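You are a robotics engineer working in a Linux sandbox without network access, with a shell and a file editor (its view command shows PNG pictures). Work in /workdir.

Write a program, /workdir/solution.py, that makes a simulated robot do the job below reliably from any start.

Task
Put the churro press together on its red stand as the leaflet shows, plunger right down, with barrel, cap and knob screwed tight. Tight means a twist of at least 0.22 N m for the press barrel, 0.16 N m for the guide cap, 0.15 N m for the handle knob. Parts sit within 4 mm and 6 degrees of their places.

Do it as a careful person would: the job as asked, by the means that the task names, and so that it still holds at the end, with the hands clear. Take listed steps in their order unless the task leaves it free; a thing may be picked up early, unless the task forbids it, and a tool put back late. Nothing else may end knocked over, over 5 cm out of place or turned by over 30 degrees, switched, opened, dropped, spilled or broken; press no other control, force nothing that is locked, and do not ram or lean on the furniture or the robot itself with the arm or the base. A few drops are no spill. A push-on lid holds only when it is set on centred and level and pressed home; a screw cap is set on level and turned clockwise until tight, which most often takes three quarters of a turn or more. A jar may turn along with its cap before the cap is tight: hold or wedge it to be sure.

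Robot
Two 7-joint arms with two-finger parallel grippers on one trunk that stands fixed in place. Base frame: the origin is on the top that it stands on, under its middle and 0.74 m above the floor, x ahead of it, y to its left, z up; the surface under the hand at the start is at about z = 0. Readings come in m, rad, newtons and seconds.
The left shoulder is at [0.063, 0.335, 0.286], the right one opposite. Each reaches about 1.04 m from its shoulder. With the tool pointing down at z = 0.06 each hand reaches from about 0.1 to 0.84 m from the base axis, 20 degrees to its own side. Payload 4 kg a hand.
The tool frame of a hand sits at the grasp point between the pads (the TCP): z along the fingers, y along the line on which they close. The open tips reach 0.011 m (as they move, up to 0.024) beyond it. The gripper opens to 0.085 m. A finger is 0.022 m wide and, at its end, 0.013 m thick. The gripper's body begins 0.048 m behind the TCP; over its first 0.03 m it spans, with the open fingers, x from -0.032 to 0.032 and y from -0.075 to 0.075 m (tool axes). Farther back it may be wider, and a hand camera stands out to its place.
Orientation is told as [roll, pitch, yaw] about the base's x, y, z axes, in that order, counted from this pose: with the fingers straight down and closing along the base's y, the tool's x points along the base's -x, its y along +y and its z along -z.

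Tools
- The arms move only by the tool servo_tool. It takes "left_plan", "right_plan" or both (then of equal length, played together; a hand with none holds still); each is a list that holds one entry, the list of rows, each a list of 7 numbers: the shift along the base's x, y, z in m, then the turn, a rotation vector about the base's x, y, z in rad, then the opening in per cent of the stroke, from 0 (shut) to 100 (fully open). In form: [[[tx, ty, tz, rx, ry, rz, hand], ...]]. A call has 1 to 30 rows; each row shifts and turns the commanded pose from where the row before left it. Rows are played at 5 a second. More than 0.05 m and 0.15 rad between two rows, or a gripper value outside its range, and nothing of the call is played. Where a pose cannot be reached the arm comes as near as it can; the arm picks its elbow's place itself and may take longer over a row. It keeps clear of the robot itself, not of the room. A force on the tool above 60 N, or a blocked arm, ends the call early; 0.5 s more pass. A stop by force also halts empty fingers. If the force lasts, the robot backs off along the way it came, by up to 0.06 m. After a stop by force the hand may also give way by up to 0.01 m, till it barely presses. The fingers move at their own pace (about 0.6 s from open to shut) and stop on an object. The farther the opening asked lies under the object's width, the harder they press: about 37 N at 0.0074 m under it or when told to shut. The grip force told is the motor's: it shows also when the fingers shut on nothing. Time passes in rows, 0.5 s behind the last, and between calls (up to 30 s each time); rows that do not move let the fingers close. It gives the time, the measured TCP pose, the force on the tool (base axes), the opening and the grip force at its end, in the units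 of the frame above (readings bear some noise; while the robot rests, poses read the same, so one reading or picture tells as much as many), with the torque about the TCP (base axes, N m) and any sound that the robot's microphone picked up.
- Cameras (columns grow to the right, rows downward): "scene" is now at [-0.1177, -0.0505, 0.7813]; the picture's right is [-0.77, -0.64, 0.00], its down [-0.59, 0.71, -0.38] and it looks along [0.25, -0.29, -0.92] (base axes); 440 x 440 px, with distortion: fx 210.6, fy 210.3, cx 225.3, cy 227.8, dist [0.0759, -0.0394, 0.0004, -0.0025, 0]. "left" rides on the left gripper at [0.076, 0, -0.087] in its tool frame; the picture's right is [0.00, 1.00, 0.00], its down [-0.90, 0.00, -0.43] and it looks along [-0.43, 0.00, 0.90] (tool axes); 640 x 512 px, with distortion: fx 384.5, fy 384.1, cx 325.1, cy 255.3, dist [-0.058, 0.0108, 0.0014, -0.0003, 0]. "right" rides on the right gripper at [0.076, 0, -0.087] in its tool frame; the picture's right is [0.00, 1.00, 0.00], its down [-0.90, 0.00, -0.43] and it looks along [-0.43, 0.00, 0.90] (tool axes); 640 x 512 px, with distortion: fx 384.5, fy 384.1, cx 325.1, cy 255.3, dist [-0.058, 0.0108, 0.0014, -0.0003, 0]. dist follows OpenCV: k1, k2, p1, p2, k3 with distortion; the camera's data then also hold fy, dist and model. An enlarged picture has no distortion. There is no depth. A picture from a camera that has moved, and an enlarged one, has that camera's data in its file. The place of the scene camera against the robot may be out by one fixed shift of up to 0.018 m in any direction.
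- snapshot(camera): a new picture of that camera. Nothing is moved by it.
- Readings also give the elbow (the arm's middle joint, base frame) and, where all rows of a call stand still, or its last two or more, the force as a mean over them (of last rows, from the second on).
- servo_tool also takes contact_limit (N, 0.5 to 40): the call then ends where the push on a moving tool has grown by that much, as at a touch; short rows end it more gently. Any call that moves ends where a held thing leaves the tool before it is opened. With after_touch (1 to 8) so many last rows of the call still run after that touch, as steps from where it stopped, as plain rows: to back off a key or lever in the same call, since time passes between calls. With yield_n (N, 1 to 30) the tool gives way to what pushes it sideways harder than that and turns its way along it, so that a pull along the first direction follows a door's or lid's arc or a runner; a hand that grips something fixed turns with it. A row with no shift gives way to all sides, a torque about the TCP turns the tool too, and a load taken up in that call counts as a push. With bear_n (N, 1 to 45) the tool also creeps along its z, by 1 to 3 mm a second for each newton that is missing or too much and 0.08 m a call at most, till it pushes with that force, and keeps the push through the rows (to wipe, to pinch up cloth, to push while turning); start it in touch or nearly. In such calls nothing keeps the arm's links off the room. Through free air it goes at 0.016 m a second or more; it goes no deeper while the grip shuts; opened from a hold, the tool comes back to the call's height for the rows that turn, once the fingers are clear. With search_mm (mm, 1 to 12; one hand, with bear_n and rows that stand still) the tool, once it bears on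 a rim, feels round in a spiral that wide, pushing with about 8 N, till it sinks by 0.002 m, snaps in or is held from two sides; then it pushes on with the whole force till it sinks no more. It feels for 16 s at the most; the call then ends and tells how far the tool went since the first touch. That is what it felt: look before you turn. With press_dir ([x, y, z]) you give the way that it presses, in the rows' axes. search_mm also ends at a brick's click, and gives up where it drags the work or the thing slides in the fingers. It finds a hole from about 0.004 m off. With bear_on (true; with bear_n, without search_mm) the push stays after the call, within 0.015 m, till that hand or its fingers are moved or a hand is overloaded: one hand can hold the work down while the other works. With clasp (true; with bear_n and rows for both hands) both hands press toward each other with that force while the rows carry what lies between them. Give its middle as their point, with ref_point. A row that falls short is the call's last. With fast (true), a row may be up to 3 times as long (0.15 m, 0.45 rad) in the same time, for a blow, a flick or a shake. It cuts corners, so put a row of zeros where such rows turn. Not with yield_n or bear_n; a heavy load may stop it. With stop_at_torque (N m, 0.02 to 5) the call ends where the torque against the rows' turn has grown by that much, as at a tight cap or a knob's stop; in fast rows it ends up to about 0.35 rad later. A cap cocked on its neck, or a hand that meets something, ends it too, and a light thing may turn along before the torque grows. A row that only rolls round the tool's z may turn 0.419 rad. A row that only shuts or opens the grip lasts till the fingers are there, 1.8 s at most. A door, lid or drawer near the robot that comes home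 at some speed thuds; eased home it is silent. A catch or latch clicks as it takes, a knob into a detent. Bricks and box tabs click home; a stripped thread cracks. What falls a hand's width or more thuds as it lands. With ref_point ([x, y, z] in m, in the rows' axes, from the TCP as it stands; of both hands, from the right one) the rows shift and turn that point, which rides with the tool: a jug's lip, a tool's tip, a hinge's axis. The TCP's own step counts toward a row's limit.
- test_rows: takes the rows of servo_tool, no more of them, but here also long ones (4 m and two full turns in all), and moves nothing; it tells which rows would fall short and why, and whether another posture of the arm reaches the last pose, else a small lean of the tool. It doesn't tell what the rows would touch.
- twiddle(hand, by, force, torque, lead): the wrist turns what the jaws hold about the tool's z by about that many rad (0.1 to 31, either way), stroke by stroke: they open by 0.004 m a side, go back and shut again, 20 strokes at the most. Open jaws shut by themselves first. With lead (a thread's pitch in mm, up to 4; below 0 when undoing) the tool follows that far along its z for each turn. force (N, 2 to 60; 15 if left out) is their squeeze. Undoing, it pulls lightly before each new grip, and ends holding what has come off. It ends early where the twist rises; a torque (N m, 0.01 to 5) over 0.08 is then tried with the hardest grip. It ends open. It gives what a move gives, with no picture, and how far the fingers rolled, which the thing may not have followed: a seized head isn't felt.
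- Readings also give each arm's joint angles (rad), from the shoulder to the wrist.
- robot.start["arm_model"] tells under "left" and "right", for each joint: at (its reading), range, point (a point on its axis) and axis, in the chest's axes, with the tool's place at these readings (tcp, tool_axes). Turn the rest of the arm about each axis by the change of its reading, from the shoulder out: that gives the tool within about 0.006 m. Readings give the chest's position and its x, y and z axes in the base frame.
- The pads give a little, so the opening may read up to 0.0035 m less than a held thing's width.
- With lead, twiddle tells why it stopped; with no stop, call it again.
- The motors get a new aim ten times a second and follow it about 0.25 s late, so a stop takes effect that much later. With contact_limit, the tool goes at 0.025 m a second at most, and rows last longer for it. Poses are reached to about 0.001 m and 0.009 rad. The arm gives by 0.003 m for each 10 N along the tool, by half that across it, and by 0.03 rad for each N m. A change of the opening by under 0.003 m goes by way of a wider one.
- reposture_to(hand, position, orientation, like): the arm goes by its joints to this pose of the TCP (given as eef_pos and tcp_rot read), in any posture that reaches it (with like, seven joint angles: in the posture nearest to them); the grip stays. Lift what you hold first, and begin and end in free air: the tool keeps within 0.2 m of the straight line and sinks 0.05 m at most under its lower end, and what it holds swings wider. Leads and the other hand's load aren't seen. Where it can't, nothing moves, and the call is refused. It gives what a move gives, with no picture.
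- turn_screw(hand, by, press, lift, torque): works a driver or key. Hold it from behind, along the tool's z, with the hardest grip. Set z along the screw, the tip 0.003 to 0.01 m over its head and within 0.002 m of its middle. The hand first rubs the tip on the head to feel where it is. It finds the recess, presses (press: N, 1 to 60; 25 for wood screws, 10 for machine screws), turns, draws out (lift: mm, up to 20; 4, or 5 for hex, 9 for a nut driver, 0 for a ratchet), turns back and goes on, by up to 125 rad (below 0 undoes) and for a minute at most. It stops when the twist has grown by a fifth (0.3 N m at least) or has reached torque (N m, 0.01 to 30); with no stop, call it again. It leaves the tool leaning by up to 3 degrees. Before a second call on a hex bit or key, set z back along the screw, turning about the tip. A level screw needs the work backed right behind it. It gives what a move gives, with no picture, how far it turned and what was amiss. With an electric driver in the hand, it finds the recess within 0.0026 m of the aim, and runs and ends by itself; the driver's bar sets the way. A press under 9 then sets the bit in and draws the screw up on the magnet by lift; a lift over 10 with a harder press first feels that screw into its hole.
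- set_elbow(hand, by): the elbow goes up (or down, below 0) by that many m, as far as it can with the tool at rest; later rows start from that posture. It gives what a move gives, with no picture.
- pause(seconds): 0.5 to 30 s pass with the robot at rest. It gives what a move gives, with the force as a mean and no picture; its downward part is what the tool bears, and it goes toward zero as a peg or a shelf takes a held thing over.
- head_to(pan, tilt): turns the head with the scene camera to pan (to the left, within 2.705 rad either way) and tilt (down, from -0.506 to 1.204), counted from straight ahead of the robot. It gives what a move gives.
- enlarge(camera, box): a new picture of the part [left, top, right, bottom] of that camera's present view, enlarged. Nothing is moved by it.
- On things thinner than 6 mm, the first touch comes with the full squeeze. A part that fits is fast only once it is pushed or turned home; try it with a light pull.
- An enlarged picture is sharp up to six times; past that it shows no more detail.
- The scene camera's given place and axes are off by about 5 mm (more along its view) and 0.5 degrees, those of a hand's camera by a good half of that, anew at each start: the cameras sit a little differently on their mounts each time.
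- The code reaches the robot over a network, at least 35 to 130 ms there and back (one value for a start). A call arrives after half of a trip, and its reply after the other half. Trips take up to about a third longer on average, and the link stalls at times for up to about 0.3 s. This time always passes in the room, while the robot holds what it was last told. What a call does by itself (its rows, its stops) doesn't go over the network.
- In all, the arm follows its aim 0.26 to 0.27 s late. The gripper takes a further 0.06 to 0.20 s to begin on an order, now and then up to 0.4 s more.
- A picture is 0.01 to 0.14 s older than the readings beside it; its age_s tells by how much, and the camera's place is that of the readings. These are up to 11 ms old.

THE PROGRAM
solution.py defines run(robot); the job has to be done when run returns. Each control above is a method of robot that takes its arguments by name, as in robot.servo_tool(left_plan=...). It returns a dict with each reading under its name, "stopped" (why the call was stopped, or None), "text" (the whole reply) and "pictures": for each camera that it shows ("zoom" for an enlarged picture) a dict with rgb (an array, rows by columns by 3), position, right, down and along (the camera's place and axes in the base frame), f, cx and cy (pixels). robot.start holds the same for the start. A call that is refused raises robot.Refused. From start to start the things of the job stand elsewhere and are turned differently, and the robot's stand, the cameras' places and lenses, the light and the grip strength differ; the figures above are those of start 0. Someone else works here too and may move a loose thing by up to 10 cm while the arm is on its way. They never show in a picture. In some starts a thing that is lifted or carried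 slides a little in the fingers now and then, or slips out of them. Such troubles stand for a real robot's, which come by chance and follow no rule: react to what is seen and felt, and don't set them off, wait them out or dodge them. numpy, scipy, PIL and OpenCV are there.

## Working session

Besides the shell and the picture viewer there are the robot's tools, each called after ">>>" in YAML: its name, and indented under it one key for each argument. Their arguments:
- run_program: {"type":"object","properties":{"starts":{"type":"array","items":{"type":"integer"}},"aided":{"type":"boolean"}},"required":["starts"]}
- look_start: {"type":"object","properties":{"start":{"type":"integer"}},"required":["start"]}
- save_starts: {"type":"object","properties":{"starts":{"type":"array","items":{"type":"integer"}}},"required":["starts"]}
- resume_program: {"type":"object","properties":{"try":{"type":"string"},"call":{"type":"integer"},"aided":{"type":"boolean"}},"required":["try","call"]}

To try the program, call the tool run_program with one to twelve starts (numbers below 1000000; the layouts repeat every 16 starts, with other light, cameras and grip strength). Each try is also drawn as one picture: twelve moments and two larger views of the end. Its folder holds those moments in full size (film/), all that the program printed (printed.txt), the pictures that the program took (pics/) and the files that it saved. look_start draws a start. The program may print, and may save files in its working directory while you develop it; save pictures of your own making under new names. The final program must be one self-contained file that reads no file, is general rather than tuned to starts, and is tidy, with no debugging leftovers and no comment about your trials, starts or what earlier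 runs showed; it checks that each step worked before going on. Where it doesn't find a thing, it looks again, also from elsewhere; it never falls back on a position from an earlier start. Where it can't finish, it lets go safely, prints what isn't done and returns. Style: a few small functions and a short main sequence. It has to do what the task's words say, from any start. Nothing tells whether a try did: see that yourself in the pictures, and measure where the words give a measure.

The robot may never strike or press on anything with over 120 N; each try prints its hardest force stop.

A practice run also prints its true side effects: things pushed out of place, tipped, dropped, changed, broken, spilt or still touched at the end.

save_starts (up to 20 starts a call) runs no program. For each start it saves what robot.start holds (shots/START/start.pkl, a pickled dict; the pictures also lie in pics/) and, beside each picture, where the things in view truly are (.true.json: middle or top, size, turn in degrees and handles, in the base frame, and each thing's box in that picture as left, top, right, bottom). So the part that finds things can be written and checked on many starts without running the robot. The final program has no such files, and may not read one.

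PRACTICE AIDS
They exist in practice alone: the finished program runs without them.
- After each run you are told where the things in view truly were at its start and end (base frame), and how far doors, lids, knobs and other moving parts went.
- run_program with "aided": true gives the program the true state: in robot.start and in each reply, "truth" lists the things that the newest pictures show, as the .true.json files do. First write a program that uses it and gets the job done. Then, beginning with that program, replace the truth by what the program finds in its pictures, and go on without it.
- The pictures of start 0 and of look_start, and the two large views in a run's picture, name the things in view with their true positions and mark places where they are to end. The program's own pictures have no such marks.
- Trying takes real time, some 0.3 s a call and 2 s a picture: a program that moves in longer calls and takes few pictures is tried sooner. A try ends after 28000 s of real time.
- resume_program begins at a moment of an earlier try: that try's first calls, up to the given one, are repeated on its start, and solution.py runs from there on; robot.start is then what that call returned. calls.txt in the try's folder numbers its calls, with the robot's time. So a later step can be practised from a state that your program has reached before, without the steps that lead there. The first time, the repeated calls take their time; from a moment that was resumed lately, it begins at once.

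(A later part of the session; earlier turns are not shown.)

View /workdir/runs/028_start153/film.png

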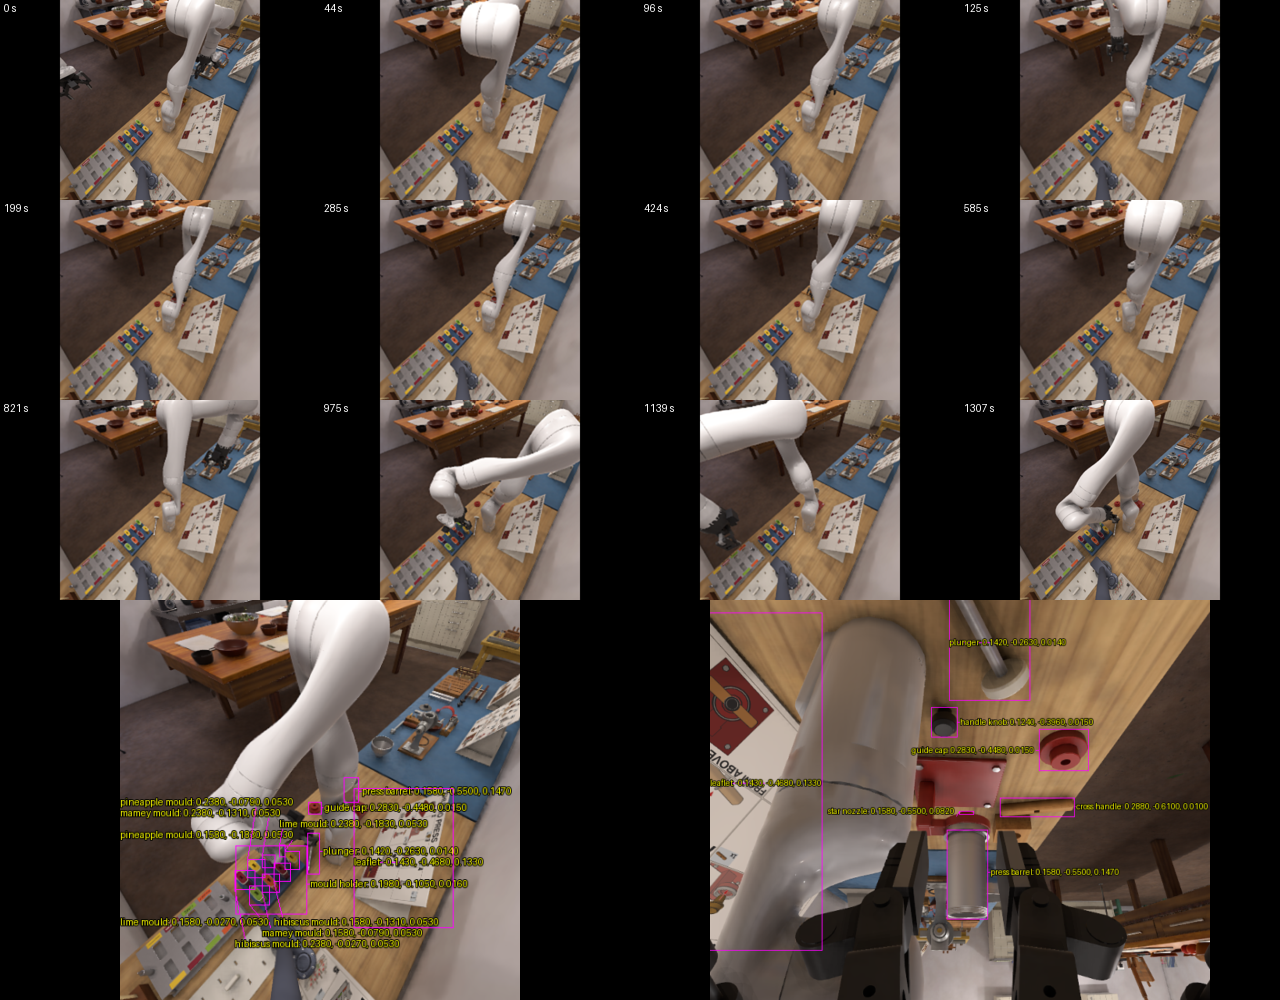

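View /workdir/runs/028_start156/film.png

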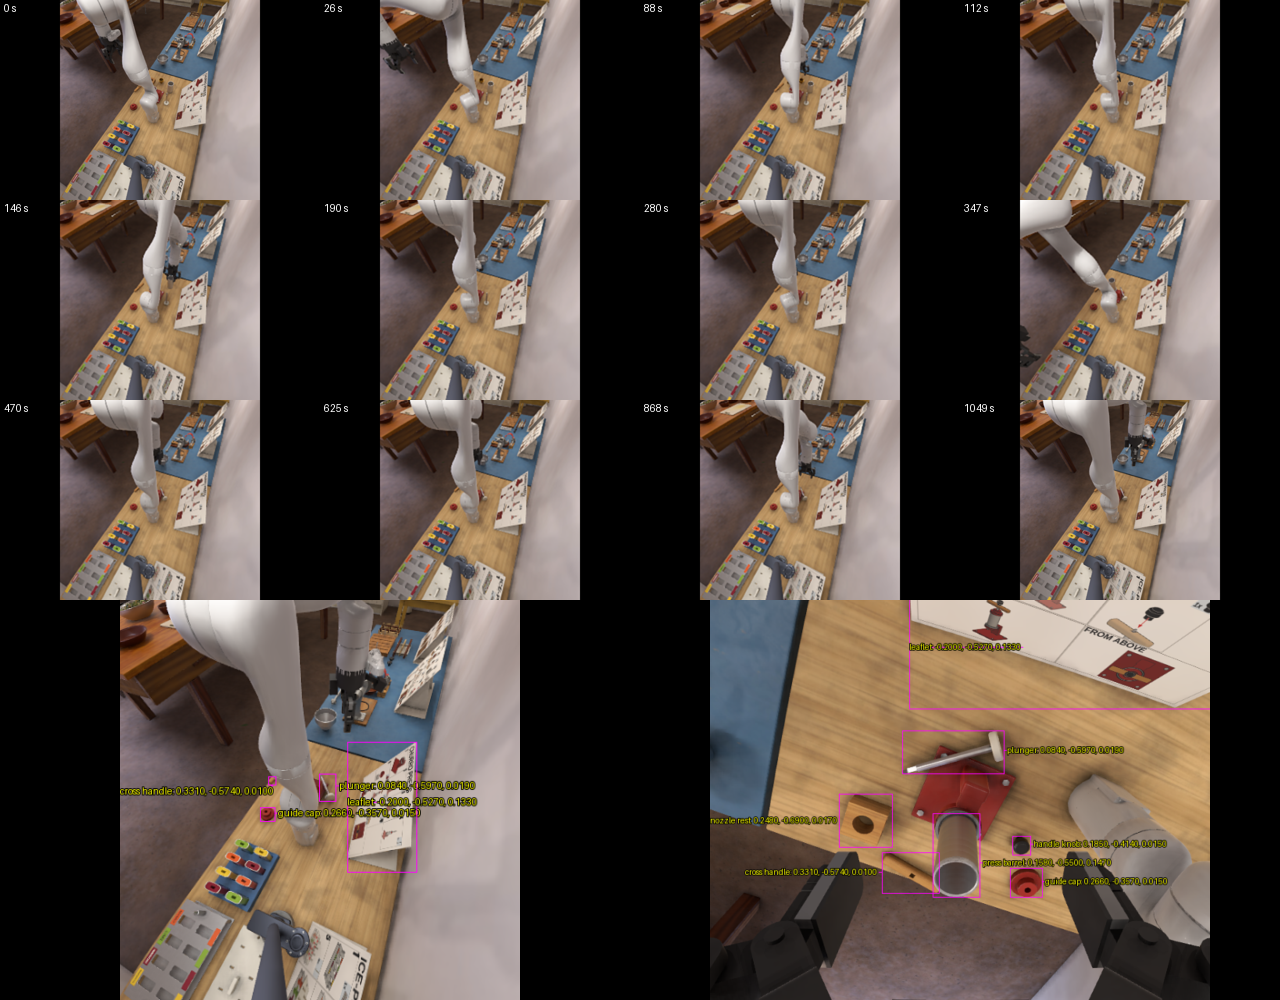

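```bash
cd /workdir/dev/src; wc -l *; cat a_geom.py; cat b_vision.py
```

```text
  264 a_geom.py
  325 b_vision.py
  154 c_arm.py
  228 d_bench.py
  471 e_job.py
   99 z_dev.py
 1541 total
"""Assembles the churro press on its stand: nozzle, barrel, plunger, cap, handle, knob.

The nearer arm finds the parts by fitting their outlines to hand-camera pictures, and sets each
one on the stand's axis by touch. The other hand blocks the handle while the knob is tightened.
"""
import contextlib
import functools
import itertools
from dataclasses import dataclass, replace

import cv2
import numpy as np
from scipy import ndimage
from scipy.linalg import block_diag
from scipy.spatial.transform import Rotation

MM = 0.001
X, Y, UP = np.eye(3)


class Failed(Exception):
    """A step did not work; the message says what was seen or felt."""


class Lost(Exception):
    """A part is nowhere to be seen, so the job cannot go on."""


# ---------------------------------------------------------------- frames


def spin(axis, angle):
    return cv2.Rodrigues(np.asarray(axis, float) * angle)[0]


def turn_between(start, goal):
    return Rotation.from_matrix(goal[:3, :3] @ start[:3, :3].T).as_rotvec()


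def frame(place=(0, 0, 0), axes=np.eye(3)):
    pose = np.eye(4)
    pose[:3, :3], pose[:3, 3] = axes, place
    return pose


def inverse(pose):
    return frame(-pose[:3, :3].T @ pose[:3, 3], pose[:3, :3].T)


def placed(pose, points):
    return points @ pose[:3, :3].T + pose[:3, 3]


def shifted(pose, shift):
    return frame(pose[:3, 3] + shift, pose[:3, :3])


def turned(pose, axes, about):
    return frame(about + axes @ (pose[:3, 3] - about), axes @ pose[:3, :3])


def differs(pose, others):
    return all((np.abs(pose - other)[:3] @ (0.03, 0.03, 0.03, 1)).max() > 0.015 for other in others)


def unit(v):
    return v / (np.linalg.norm(v, axis=-1, keepdims=True) + 1e-12)


def level(angle):
    return np.array([np.cos(angle), np.sin(angle), 0.0])


def heading(v):
    return np.arctan2(v[1], v[0])


def wrap(angle, period=2 * np.pi):
    return (angle + period / 2) % period - period / 2


def tilt(pose):
    return np.arccos(np.clip(pose[2, 2], -1, 1))


# ---------------------------------------------------------------- shapes (sizes in mm)


def strokes(starts, ends, step):
    """Points and directions along straight lines."""
    points, along = [np.zeros((0, 3))], [np.zeros((0, 3))]
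    for a, b in zip(starts, ends):
        count = int(np.linalg.norm(b - a) / step + 0.6)
        points.append(a + np.outer((np.arange(count) + 0.5) / max(count, 1), b - a))
        along.append(np.tile(unit(b - a), (count, 1)))
    return np.vstack(points), np.vstack(along)


class Turned:
    """A solid of revolution: its profile as (z, r) from foot to top, and the rims that show as edges."""

    def __init__(self, profile, rims=(), sides=True):
        self.z, self.r = np.array(profile).T * MM
        self.rims, self.sides = np.array(rims).reshape(-1, 2) * MM, sides
        eighths = np.arange(8) * np.pi / 4
        self.corners = np.array([r * level(a) + z * UP for z, r in zip(self.z, self.r) for a in eighths])

    def holds(self, points, skin):
        z, r = points[..., 2], np.hypot(points[..., 0], points[..., 1])
        return (z > self.z[0] + skin) & (z < self.z[-1] - skin) & (r < np.interp(z, self.z, self.r) - skin)

    def distance(self, points):
        z, r = points[..., 2, None], np.hypot(points[..., 0], points[..., 1])[..., None]
        over = np.maximum(self.z[:-1] - z, z - self.z[1:])
        out = r - np.maximum(self.r[:-1], self.r[1:])
        gap = np.hypot(np.maximum(over, 0), np.maximum(out, 0)) + np.minimum(np.maximum(over, out), 0)
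        return gap.min(-1)

    def edges(self, eye, step):
        starts, ends = [], []
        for z0, z1, r0, r1 in zip(self.z, self.z[1:], self.r, self.r[1:]):
            if self.sides and z1 - z0 > 2 * MM:
                cosine = (r0 + (r1 - r0) / (z1 - z0) * (eye[2] - z0)) / (np.hypot(eye[0], eye[1]) + 1e-9)
                for side in (-1, 1) if abs(cosine) < 1 else ():
                    out = level(heading(eye) + side * np.arccos(cosine))
                    starts.append(r0 * out + z0 * UP)
                    ends.append(r1 * out + z1 * UP)
        found = [strokes(starts, ends, step)]
        for z, r in self.rims:
            a = np.linspace(0, 2 * np.pi, max(int(2 * np.pi * r / step), 8), endpoint=False)
            found.append((np.c_[r * np.cos(a), r * np.sin(a), z + 0 * a], np.c_[-np.sin(a), np.cos(a), 0 * a]))
        return [np.vstack(part) for part in zip(*found)]

    def skin(self, step):
        rings = [(z, np.interp(z, self.z, self.r)) for z in np.arange(self.z[0], self.z[-1], 2 * step)]
        return Turned([(0, 0), (1, 0)], np.array(rings + list(zip(self.z, self.r))) / MM, False).edges(UP, step)[0]


class Block:
    """A box between two corners, with rounded edges and with lines drawn on it."""

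    def __init__(self, low, high, rounding=0.0, lines=(), sides=True):
        low, high = np.array(low) * MM, np.array(high) * MM
        self.middle, self.half, self.rounding = (low + high) / 2, (high - low) / 2, rounding * MM
        self.lines, self.sides = np.array(lines).reshape(-1, 2, 3) * MM, sides
        self.corners = self.middle + self.half * np.array(list(itertools.product((-1, 1), repeat=3)))

    def holds(self, points, skin):
        return self.distance(points) < -skin

    def distance(self, points):
        x, y, z = (np.abs(points[..., i] - self.middle[i]) - self.half[i] + self.rounding for i in range(3))
        outside = np.sqrt(np.maximum(x, 0) ** 2 + np.maximum(y, 0) ** 2 + np.maximum(z, 0) ** 2)
        return outside + np.minimum(np.maximum(np.maximum(x, y), z), 0) - self.rounding

    def edges(self, eye, step):
        core, eye = self.half - self.rounding, eye - self.middle
        starts, ends = list(self.lines[:, 0]), list(self.lines[:, 1])
        for i, a, b in itertools.product(range(3), (-1, 1), (-1, 1)) if self.sides else ():
            j, k = (i + 1) % 3, (i + 2) % 3
            if (a * eye[j] > core[j]) != (b * eye[k] > core[k]):
                centre, out, half = np.zeros((3, 3))
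                centre[j], centre[k], half[i] = a * core[j], b * core[k], core[i]
                out[j], out[k] = a * abs(eye[k] - centre[k]), b * abs(eye[j] - centre[j])
                centre += self.middle + self.rounding * unit(out)
                starts.append(centre - half)
                ends.append(centre + half)
        return strokes(starts, ends, step)

    def skin(self, step):
        ticks = [np.linspace(-h, h, int(np.ceil(2 * h / step)) + 1) for h in self.half]
        grid = np.stack(np.meshgrid(*ticks), -1).reshape(-1, 3)
        return self.middle + grid[(np.abs(grid) > self.half - 1e-6).any(1)]


def polygon(count, radius, centre):
    corners = [centre + radius * level((2 * i + 1) * np.pi / count) for i in range(count)]
    return list(zip(corners, corners[1:] + corners[:1]))


BOLTS = sum((polygon(12, 6.2, (x, y, 12.1)) for x in (-71, 41) for y in (-56, 56)), [])
SHAPES = {
    "stand": [
        Block((-84.5, -69.5, 0), (54.5, 69.5, 8), 1, BOLTS),
        Turned([(72, 37), (87, 37), (87, 34.2), (96, 34.2)], [(96, 34.15)], sides=False),
        Block((-80, -19, 72), (-30, 19, 87), sides=False),
        Block((-80, -19, 7), (-56, 19, 87), sides=False),
    ],
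    "nozzle": [
        Turned(
            [(0, 11.3), (30, 17.4), (30, 26.4), (33, 26.4), (33, 22.8), (47.6, 22.8), (49, 21.2)],
            [(0, 11.3), (30.2, 26.4), (33.2, 26.5), (47.6, 22.8), (49.4, 19.3)],
        )
    ],
    "barrel": [Turned([(0, 27), (114.2, 27)], [(0, 27), (115, 27.2), (114.2, 24)])],
    "plunger": [
        Turned(
            [(1, 23), (3, 23.4), (11, 23.4), (11, 6), (138, 6), (138, 5.5), (156, 5.5), (156, 3), (165, 3)],
            [(1, 23), (11, 23.4)],
        )
    ],
    "cap": [Turned([(0, 31.4), (12, 31.4), (12, 19), (28.4, 19)], [(0, 31.4), (12, 31.5), (28.4, 19), (29.2, 6.4)])],
    "handle": [Block((-65, -11, 0), (65, 11, 19), 5, polygon(4, 6.7, (0, 0, 18.9)) + polygon(4, 6.7, (0, 0, 0)))],
    "knob": [
        Turned(
            [(0, 8.8), (11, 8.8), (14, 14.7), (25, 14.8), (29, 10.7)],
            [(0, 8.8), (14, 14.7), (25, 14.8), (29, 10.7)],
        )
    ],
    "rest": [
        Block((-34, -34, 0), (34, 34, 34), 0.5, polygon(4, 48, (0, 0, 34))),
        Turned([(0, 18), (34, 18)], [(34, 18)], sides=False),
    ],
    "arm base": [Turned([(0, 52), (700, 52)])],
}
SKINS = {name: np.vstack([solid.skin(5 * MM) for solid in shape]) for name, shape in SHAPES.items()}
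RAY_STEPS = np.geomspace(1.0, 170, 16) * MM


def edges_seen(shape, pose, eye, step, others):
    """Points and directions of the edges that are not seen end-on, nor hidden by the shape itself or the others."""
    edges = [solid.edges(placed(inverse(pose), eye), step) for solid in shape]
    points, along = (np.vstack(part) for part in zip(*edges))
    points, along = placed(pose, points), along @ pose[:3, :3].T
    sights = unit(eye - points)
    rays, seen = points[:, None] + sights[:, None] * RAY_STEPS[:, None], np.abs((sights * along).sum(1)) < 0.99
    for solids, place in [(shape, pose), *others]:
        local = placed(inverse(place), rays)
        seen &= ~np.any([solid.holds(local, 0.2 * MM).any(1) for solid in solids], axis=0)
    return points[seen], along[seen]


def distance(shape, pose, points):
    local = placed(inverse(pose), points)
    return np.min([solid.distance(local) for solid in shape], axis=0)


def reach_of_tips(width):
    """How far the fingertips stand beyond the grasp point at this opening."""
    return 0.011 + 0.93 * (np.sqrt(0.0571**2 - (width / 2 - 0.0049) ** 2) - 0.043)


@functools.lru_cache
def hand_shape(width):
    """The gripper in its tool frame; the two finger ends come first."""
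    w, tip = width / MM / 2, reach_of_tips(width) / MM
    sided = [
        ((-11, w, tip - 38), (11, w + 13, tip)),
        ((-15, w + 2, tip - 55), (15, w + 30, tip - 36)),
        ((-19, w * 0.6 + 1, tip - 72), (19, w + 16, tip - 46)),
        ((-14, 58, -92), (14, 75, -31)),
    ]
    blocks = [
        Block((low[0], min(s * low[1], s * high[1]), low[2]), (high[0], max(s * low[1], s * high[1]), high[2]))
        for low, high in sided
        for s in (1, -1)
    ]
    return blocks + [
        Block((-19, -36, -100), (19, 36, -47)),
        Block((-55, -16, -118), (96, 16, -82)),
        Block((30, -47, -165), (78, 47, -140)),
        Turned([(-330, 39), (-100, 39)]),
    ]


# ---------------------------------------------------------------- pictures

# Colours against the table's wood, with their spreads: log(red/green), log(green/blue), log(brightness).
TINTS = {
    "wood": ((0, 0, -0.15), (0.04, 0.06, 0.5)),
    "floor": ((0.03, -0.2, -0.85), (0.07, 0.08, 0.4)),
    "stand": ((0.52, -0.27, -0.48), (0.3, 0.15, 0.5)),
    "nozzle": ((0.12, 0.46, -0.62), (0.15, 0.3, 0.6)),
    "barrel": ((-0.06, -0.19, -0.2), (0.12, 0.15, 0.5)),
    "plunger": ((-0.07, -0.19, -0.12), (0.12, 0.15, 0.5)),
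    "cap": ((0.5, -0.15, -0.46), (0.3, 0.15, 0.5)),
    "handle": ((0.09, 0.12, -0.14), (0.06, 0.08, 0.4)),
    "knob": ((-0.03, -0.14, -0.85), (0.15, 0.2, 0.4)),
    "rest": ((0.11, 0.12, -0.2), (0.06, 0.08, 0.5)),
}
WOOD = unit(np.array([0.71, 0.57, 0.39]))
CONTRAST = 2.4 * np.eye(3) - 1.6 * np.outer(WOOD, WOOD)  # stresses changes of colour over shadows on the wood


def likeness(tint, name):
    middle, spread = np.float32(TINTS[name])
    return np.exp(-0.5 * (((tint - middle) / spread) ** 2).sum(-1))


def sample(image, pixels, mode=cv2.INTER_LINEAR):
    return cv2.remap(image, np.ascontiguousarray(pixels, np.float32), None, mode)


class Camera:
    """What is learnt about a hand camera: the correction of its given pose, and how it shows the wood."""

    def __init__(self):
        self.mount, self.wood = np.eye(4), None


class View:
    """One undistorted hand-camera picture; `fixed` lists the (shape, pose) pairs that may hide things."""

    def __init__(self, picture, tool, width, camera, fixed=()):
        fx, fy = picture["f"], picture.get("fy", picture["f"])
        self.lens = np.array([[fx, 0, picture["cx"]], [0, fy, picture["cy"]], UP])
        bend = np.array(picture.get("dist", [0.0] * 5))
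        self.rgb = cv2.undistort(np.ascontiguousarray(picture["rgb"]), self.lens, bend)
        axes = np.array([picture["right"], picture["down"], picture["along"]]).T
        self.given = frame(picture["position"], Rotation.from_matrix(axes).as_matrix())
        self.tool, self.camera, self.fixed = tool, camera, fixed
        self.clear = self.beside_fingers(width)
        self.tint = self.tint_against_wood()
        self.slopes, self.field = self.slopes_at(0.7), self.edge_field(1.0, 6.0)
        self.colours = {}

    @property
    def pose(self):
        return self.given @ self.camera.mount

    @property
    def eye(self):
        return self.pose[:3, 3]

    def project(self, points):
        local = placed(inverse(self.pose), points)
        return (local / np.maximum(local[..., 2:], 0.01)) @ self.lens[:2].T

    def shows(self, points):
        return sample(self.clear, self.project(points)[None], cv2.INTER_NEAREST)[0] > 0

    def beside_fingers(self, width):
        clear = np.zeros(self.rgb.shape[:2], np.uint8)
        clear[2:-2, 2:-2] = 1
        for block in hand_shape(width)[:9]:
            corners = self.project(placed(self.tool, block.corners)).round().astype(np.int32)
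            cv2.fillConvexPoly(clear, cv2.convexHull(corners), 0)
        return cv2.erode(clear, np.ones((9, 9), np.uint8))

    def tint_against_wood(self):
        logs = np.log(cv2.blur(self.rgb, (3, 3)).astype(np.float32) + 8)
        tint = np.dstack([logs[..., 0] - logs[..., 1], logs[..., 1] - logs[..., 2], logs.mean(-1)])
        if self.camera.wood is None:
            woody = (np.abs(tint - (0.25, 0.45, 5.0)) < (0.17, 0.22, 0.7)).all(-1)
            self.camera.wood = np.median(tint[woody], axis=0) if woody.mean() > 0.05 else None
        return tint - (np.float32([0.23, 0.39, 4.9]) if self.camera.wood is None else self.camera.wood)

    def slopes_at(self, blur):
        smooth = cv2.GaussianBlur(cv2.transform(self.rgb.astype(np.float32), CONTRAST), (0, 0), blur)
        return cv2.Scharr(smooth, -1, 1, 0, scale=1 / 32), cv2.Scharr(smooth, -1, 0, 1, scale=1 / 32)

    def edge_field(self, blur, faint):
        """Each pixel's edge direction as a doubled angle, of length 0 (plain) to 1 (sharp edge)."""
        gx, gy = self.slopes_at(blur)
        xx, xy, yy = (np.einsum("ijk,ijk->ij", a, b) for a, b in ((gx, gx), (gx, gy), (gy, gy)))
        field = np.dstack([xx - yy, 2 * xy]) * (self.clear / (xx + yy + faint**2))[..., None]
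        return cv2.GaussianBlur(field.astype(np.float32), (0, 0), 0.8)

    def outline(self, name, pose, step):
        """The thing's edges that face the camera: their points, pixels and normals in the picture."""
        points, along = edges_seen(SHAPES[name], pose, self.eye, step, self.fixed)
        pixels = self.project(points)
        return points, pixels, unit(self.project(points + along * MM) - pixels)[:, ::-1] * (1, -1)

    def colour_map(self, name):
        if name not in self.colours:
            self.colours[name] = cv2.blur(likeness(self.tint, name) * self.clear, (7, 7))
        return self.colours[name]

    def colour_match(self, name, pose):
        points = placed(pose, SKINS[name])
        points = points[self.shows(points)]
        if len(points) < 10:
            return 0.0
        return likeness(np.median(sample(self.tint, self.project(points)[None])[0], axis=0), name)


# ---------------------------------------------------------------- fitting outlines to pictures

ON_TABLE = np.diag([0.01, 0.01, 0, 0, 0, 0.2])
ANYHOW = np.diag([0.01, 0.01, 0.01, 0.15, 0.15, 0.2])


def doubled(normals):
    nx, ny = normals.T
    return np.c_[nx * nx - ny * ny, 2 * nx * ny].astype(np.float32).ravel()


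def nearest_edges(view, pixels, normals, reach):
    """The offset and the strength of the edge found along each normal."""
    offsets = np.arange(-reach - 1, reach + 1.01, 0.5)
    gx, gy = (sample(slope, pixels[:, None] + offsets[:, None] * normals[:, None]) for slope in view.slopes)
    nx, ny = normals.T[..., None, None]
    power = np.linalg.norm(gx * nx + gy * ny, axis=-1)
    askew = np.linalg.norm(gy * nx - gx * ny, axis=-1)[:, 1:-1]
    before, here, after = power[:, :-2], power[:, 1:-1], power[:, 2:]
    peaks = here * ((here >= before) & (here > after) & (askew < 0.5 * here + 0.5))
    merit = peaks / (peaks + 25) * np.exp(-0.5 * (offsets[1:-1] / (0.7 * reach)) ** 2)
    best = np.arange(len(pixels)), merit.argmax(1)
    between = 0.25 * (before - after)[best] / np.minimum((before + after - 2 * here)[best], -1e-6)
    return offsets[1:-1][best[1]] + np.clip(between, -0.5, 0.5), peaks[best]


def slid_edges(view, pixels, normals, reach):
    """The offsets along the normals for the shift and scale that suit the whole outline best."""
    ticks, field = np.linspace(-reach, reach, 25), view.edge_field(reach / 12, 120 / reach)
    shifts = np.stack(np.meshgrid(ticks, ticks), -1).reshape(-1, 1, 2)
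    moves = np.vstack([shifts + growth * (pixels - pixels.mean(0)) for growth in (-0.04, -0.02, 0, 0.02, 0.04)])
    few = slice(None, None, 1 + len(pixels) // 120)
    scores = sample(field, pixels[few] + moves[:, few]).reshape(len(moves), -1) @ doubled(normals[few])
    best = moves[(scores * np.exp(-0.2 * (moves[:, few] ** 2).sum(2).mean(1) / reach**2)).argmax()]
    return (normals * best).sum(1)


def edge_equations(view, name, pose, reach):
    """Equations for a small move of the thing (6) and of the camera on its mount (6), and the edges' support."""
    step = max(MM, np.linalg.norm(view.eye - pose[:3, 3]) * 0.008)
    points, pixels, normals = view.outline(name, pose, step)
    clear = view.shows(points) if len(points) else np.zeros(0, bool)
    if clear.sum() < 10:
        return np.zeros((0, 12)), np.zeros(0), np.zeros(0), 0.0
    points, pixels, normals = points[clear], pixels[clear], normals[clear]
    if reach > 8:
        offsets = slid_edges(view, pixels, normals, reach)
        firm = weights = np.full(len(points), 0.5)
    else:
        offsets, power = nearest_edges(view, pixels, normals, reach)
        firm = power**2 / (power**2 + 5.0**2)
        weights = firm / (1 + (offsets / (0.35 * reach)) ** 2) ** 2
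    local = placed(inverse(view.pose), points)
    pull = np.c_[normals, -(normals * local[:, :2]).sum(1) / local[:, 2]] * view.lens[0, 0] / local[:, 2:]
    push = pull @ view.pose[:3, :3].T
    rows = np.c_[push, np.cross(points - pose[:3, 3], push), -pull, -np.cross(local, pull)]
    return rows, offsets, weights, firm @ np.exp(-0.5 * offsets**2) / (len(points) + 0.2 * len(clear))


def nudged(pose, move):
    return frame(pose[:3, 3] + move[:3], spin(move[3:], 1.0) @ pose[:3, :3])


def fit(name, pose, views, slack=ON_TABLE, reaches=(5, 4, 3, 2, 2, 1.5), mount_slack=(0,) * 6):
    """Moves the thing's outline onto the edges in the pictures; the columns of `slack` are its likely moves.

    With `mount_slack` the camera's mount is corrected as well. Returns the pose and each picture's support.
    """
    basis, camera = block_diag(slack, np.diag(mount_slack)), views[0].camera
    total = np.zeros(basis.shape[1])
    for reach in reaches:
        parts = [edge_equations(view, name, pose, reach) for view in views]
        rows, offsets, weights = (np.concatenate([part[i] for part in parts]) for i in range(3))
        rows = rows @ basis
        move = np.linalg.solve(rows.T * weights @ rows + np.eye(len(total)), rows.T * weights @ offsets - total)
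        total += move
        pose = nudged(pose, basis[:6] @ move)
        camera.mount = camera.mount @ nudged(np.eye(4), basis[6:] @ move)
    return pose, np.array([part[3] for part in parts])


# ---------------------------------------------------------------- finding things on the table

RESTING_TILTS = {
    "nozzle": (63, 104, 180),
    "barrel": (90,),
    "plunger": (97,),
    "cap": (90, 127, 180),
    "handle": (),
    "knob": (67, 90, 180),
}
TILE, CELL = 0.096, 0.004
TICKS = np.arange(-TILE / 2, TILE / 2 - 1e-6, CELL, dtype=np.float32)


def best_views(scores):
    """One score from several pictures: a thing has to show in two or three of them."""
    weights = np.array([1.0, 1.0, 0.5])[: len(scores)]
    return np.tensordot(weights / weights.sum(), -np.sort(-np.asarray(scores), axis=0)[: len(weights)], 1)


def swept(view, image, points):
    """The image's values at the points, for each small shift of them along the table."""
    dx, dy = (np.float32(view.project(points + d) - view.project(points - d)) / 0.06 for d in (X * 0.03, Y * 0.03))
    grid = (np.float32(view.project(points)) + TICKS[:, None, None] * dx)[:, None] + TICKS[:, None, None] * dy
    return sample(image, grid.reshape(-1, len(points), 2)).reshape(len(TICKS), len(TICKS), -1)


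def tile_scores(name, pose, view):
    """How well the outline lies on edges and round the thing's colour, for each small shift of the pose."""
    if (np.abs(view.project(pose[:3, 3]) - view.lens[:2, 2]) > (380, 320)).any():
        return np.zeros((len(TICKS), len(TICKS)))
    points, _, normals = view.outline(name, pose, 0.007)
    if len(points) < 10:
        return np.zeros((len(TICKS), len(TICKS)))
    colour = swept(view, view.colour_map(name), placed(pose, SKINS[name][:: len(SKINS[name]) // 23])).mean(-1)
    return swept(view, view.field, points) @ doubled(normals) / len(points) * np.sqrt(np.abs(colour))


def coloured_tiles(name, views, centre, radius):
    """The middles of those squares of table round the centre in or next to which the thing's colour shows."""
    count = np.ceil(radius / TILE - 0.5)
    steps = np.arange(-count, count + 1) * TILE
    tiles = np.array([(centre[0] + x, centre[1] + y, 0) for x in steps for y in steps])
    cells = np.array([(x, y, 0.015) for x in 1.4 * TICKS[::2] for y in 1.4 * TICKS[::2]])
    shown = best_views([sample(view.colour_map(name), view.project(tiles[:, None] + cells)) for view in views])
    return tiles[shown.max(1) > 0.35]


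def candidates(name, attitudes, views, tiles, count=5):
    """The likeliest poses in the tiles, for the given attitudes (poses over the origin)."""
    found, chosen = [], []
    for tile, attitude in itertools.product(tiles, attitudes):
        scores = best_views([tile_scores(name, shifted(attitude, tile), view) for view in views])
        i, j = np.unravel_index(scores.argmax(), scores.shape)
        found.append((scores[i, j], shifted(attitude, tile + (TICKS[i], TICKS[j], 0))))
    for _, pose in sorted(found, key=lambda item: -item[0]):
        if len(chosen) < count and differs(pose, chosen):
            chosen.append(pose)
    return chosen


def judged(name, pose, views, slack=ON_TABLE):
    """The fitted pose and how sure it is, from edges and colour; a pose sunk into the table counts for nothing."""
    fits = [fit(name, pose, views, slack, (*first, 5, 4, 3, 2, 2, 1.5)) for first in ((), (12, 8, 8, 6))]
    pose, support = max(fits, key=lambda item: best_views(item[1]))
    colour = np.sqrt([view.colour_match(name, pose) for view in views])
    return pose, float(best_views(support * colour)) * (placed(pose, SKINS[name])[:, 2].min() > -0.003)


def standing(name):
    """The attitudes in which a thing stands on its foot."""
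    turns = {"stand": range(0, 90, 15), "handle": range(0, 180, 10), "rest": range(0, 90, 15)}.get(name, [0])
    return [frame(axes=spin(UP, np.radians(turn))) for turn in turns]


def laid(name, axes):
    """The pose in which a part turned this way touches the table, with its middle over the origin."""
    skin = SKINS[name] @ axes.T
    return frame(-np.append(skin.mean(0)[:2], skin[:, 2].min()), axes)


def fallen(name):
    """The other attitudes in which a part comes to rest."""
    return [
        laid(name, spin(UP, np.radians(turn)) @ spin(X, np.radians(tipped)))
        for tipped in RESTING_TILTS[name]
        for turn in range(0, 1 if tipped == 180 else 180 if name == "barrel" else 360, 12)
    ]


def best_of(name, poses, views, slack=ON_TABLE):
    return max((judged(name, pose, views, slack) for pose in poses), key=lambda item: item[1], default=(None, 0.0))


def resting(name, poses, views):
    """The best fit with the thing flat on the table, unless one that leans on something is clearly better."""
    flat, free = (best_of(name, poses, views, slack) for slack in (ON_TABLE, ANYHOW))
    return free if free[1] > flat[1] + 0.06 else flat


def find(name, views, centre, radius):
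    """The pose of a thing that stands on its foot within the radius, and how sure it is."""
    return best_of(name, candidates(name, standing(name), views, coloured_tiles(name, views, centre, radius)), views)


def clutter(views, known, centre):
    """Points on whatever else stands on the table: the space through which no picture shows wood or floor."""
    ticks = np.arange(-0.4, 0.4, 0.01), np.arange(-0.55, 0.55, 0.01), np.arange(0.005, 0.28, 0.015)
    grid = np.stack(np.meshgrid(*ticks, indexing="ij"), -1) + centre * (1, 1, 0)
    seen, empty = np.zeros(grid.shape[:3]), np.zeros(grid.shape[:3], bool)
    for view in views:
        bare = np.maximum(likeness(view.tint, "wood"), likeness(view.tint, "floor")) > 0.4
        bare = cv2.erode(np.uint8(bare) * view.clear, np.ones((5, 5), np.uint8))
        pixels = view.project(grid.reshape(len(grid), -1, 3))
        seen += sample(view.clear, pixels, cv2.INTER_NEAREST).reshape(seen.shape)
        empty |= sample(bare, pixels, cv2.INTER_NEAREST).reshape(seen.shape) > 0
    solid = ~empty & (seen > 0)
    solid[..., 0] &= (seen[..., 0] > 1) & (np.min([distance(*thing, grid[:, :, 0]) for thing in known], 0) > 0.025)
    solid[..., 0] = ndimage.binary_opening(solid[..., 0], np.ones((3, 3)))
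    solid = np.logical_and.accumulate(solid, axis=2)
    return grid[solid & ~ndimage.binary_erosion(solid, border_value=1)]


def level_spots(views, known, centre):
    """Points round the centre that have table on all sides: wood shows there, or a known thing stands on it."""
    ticks = np.arange(-0.45, 0.45, 0.01)
    grid = np.array([[(centre[0] + x, centre[1] + y, 0) for y in ticks] for x in ticks])
    table = [sample(view.colour_map("wood"), view.project(grid)) > 0.4 for view in views]
    table += [distance(*thing, grid) < 0.02 for thing in known]
    inside = ndimage.distance_transform_edt(np.pad(np.any(table, axis=0), 1))[1:-1, 1:-1] > 5
    return grid[::3, ::3][inside[::3, ::3]]
```

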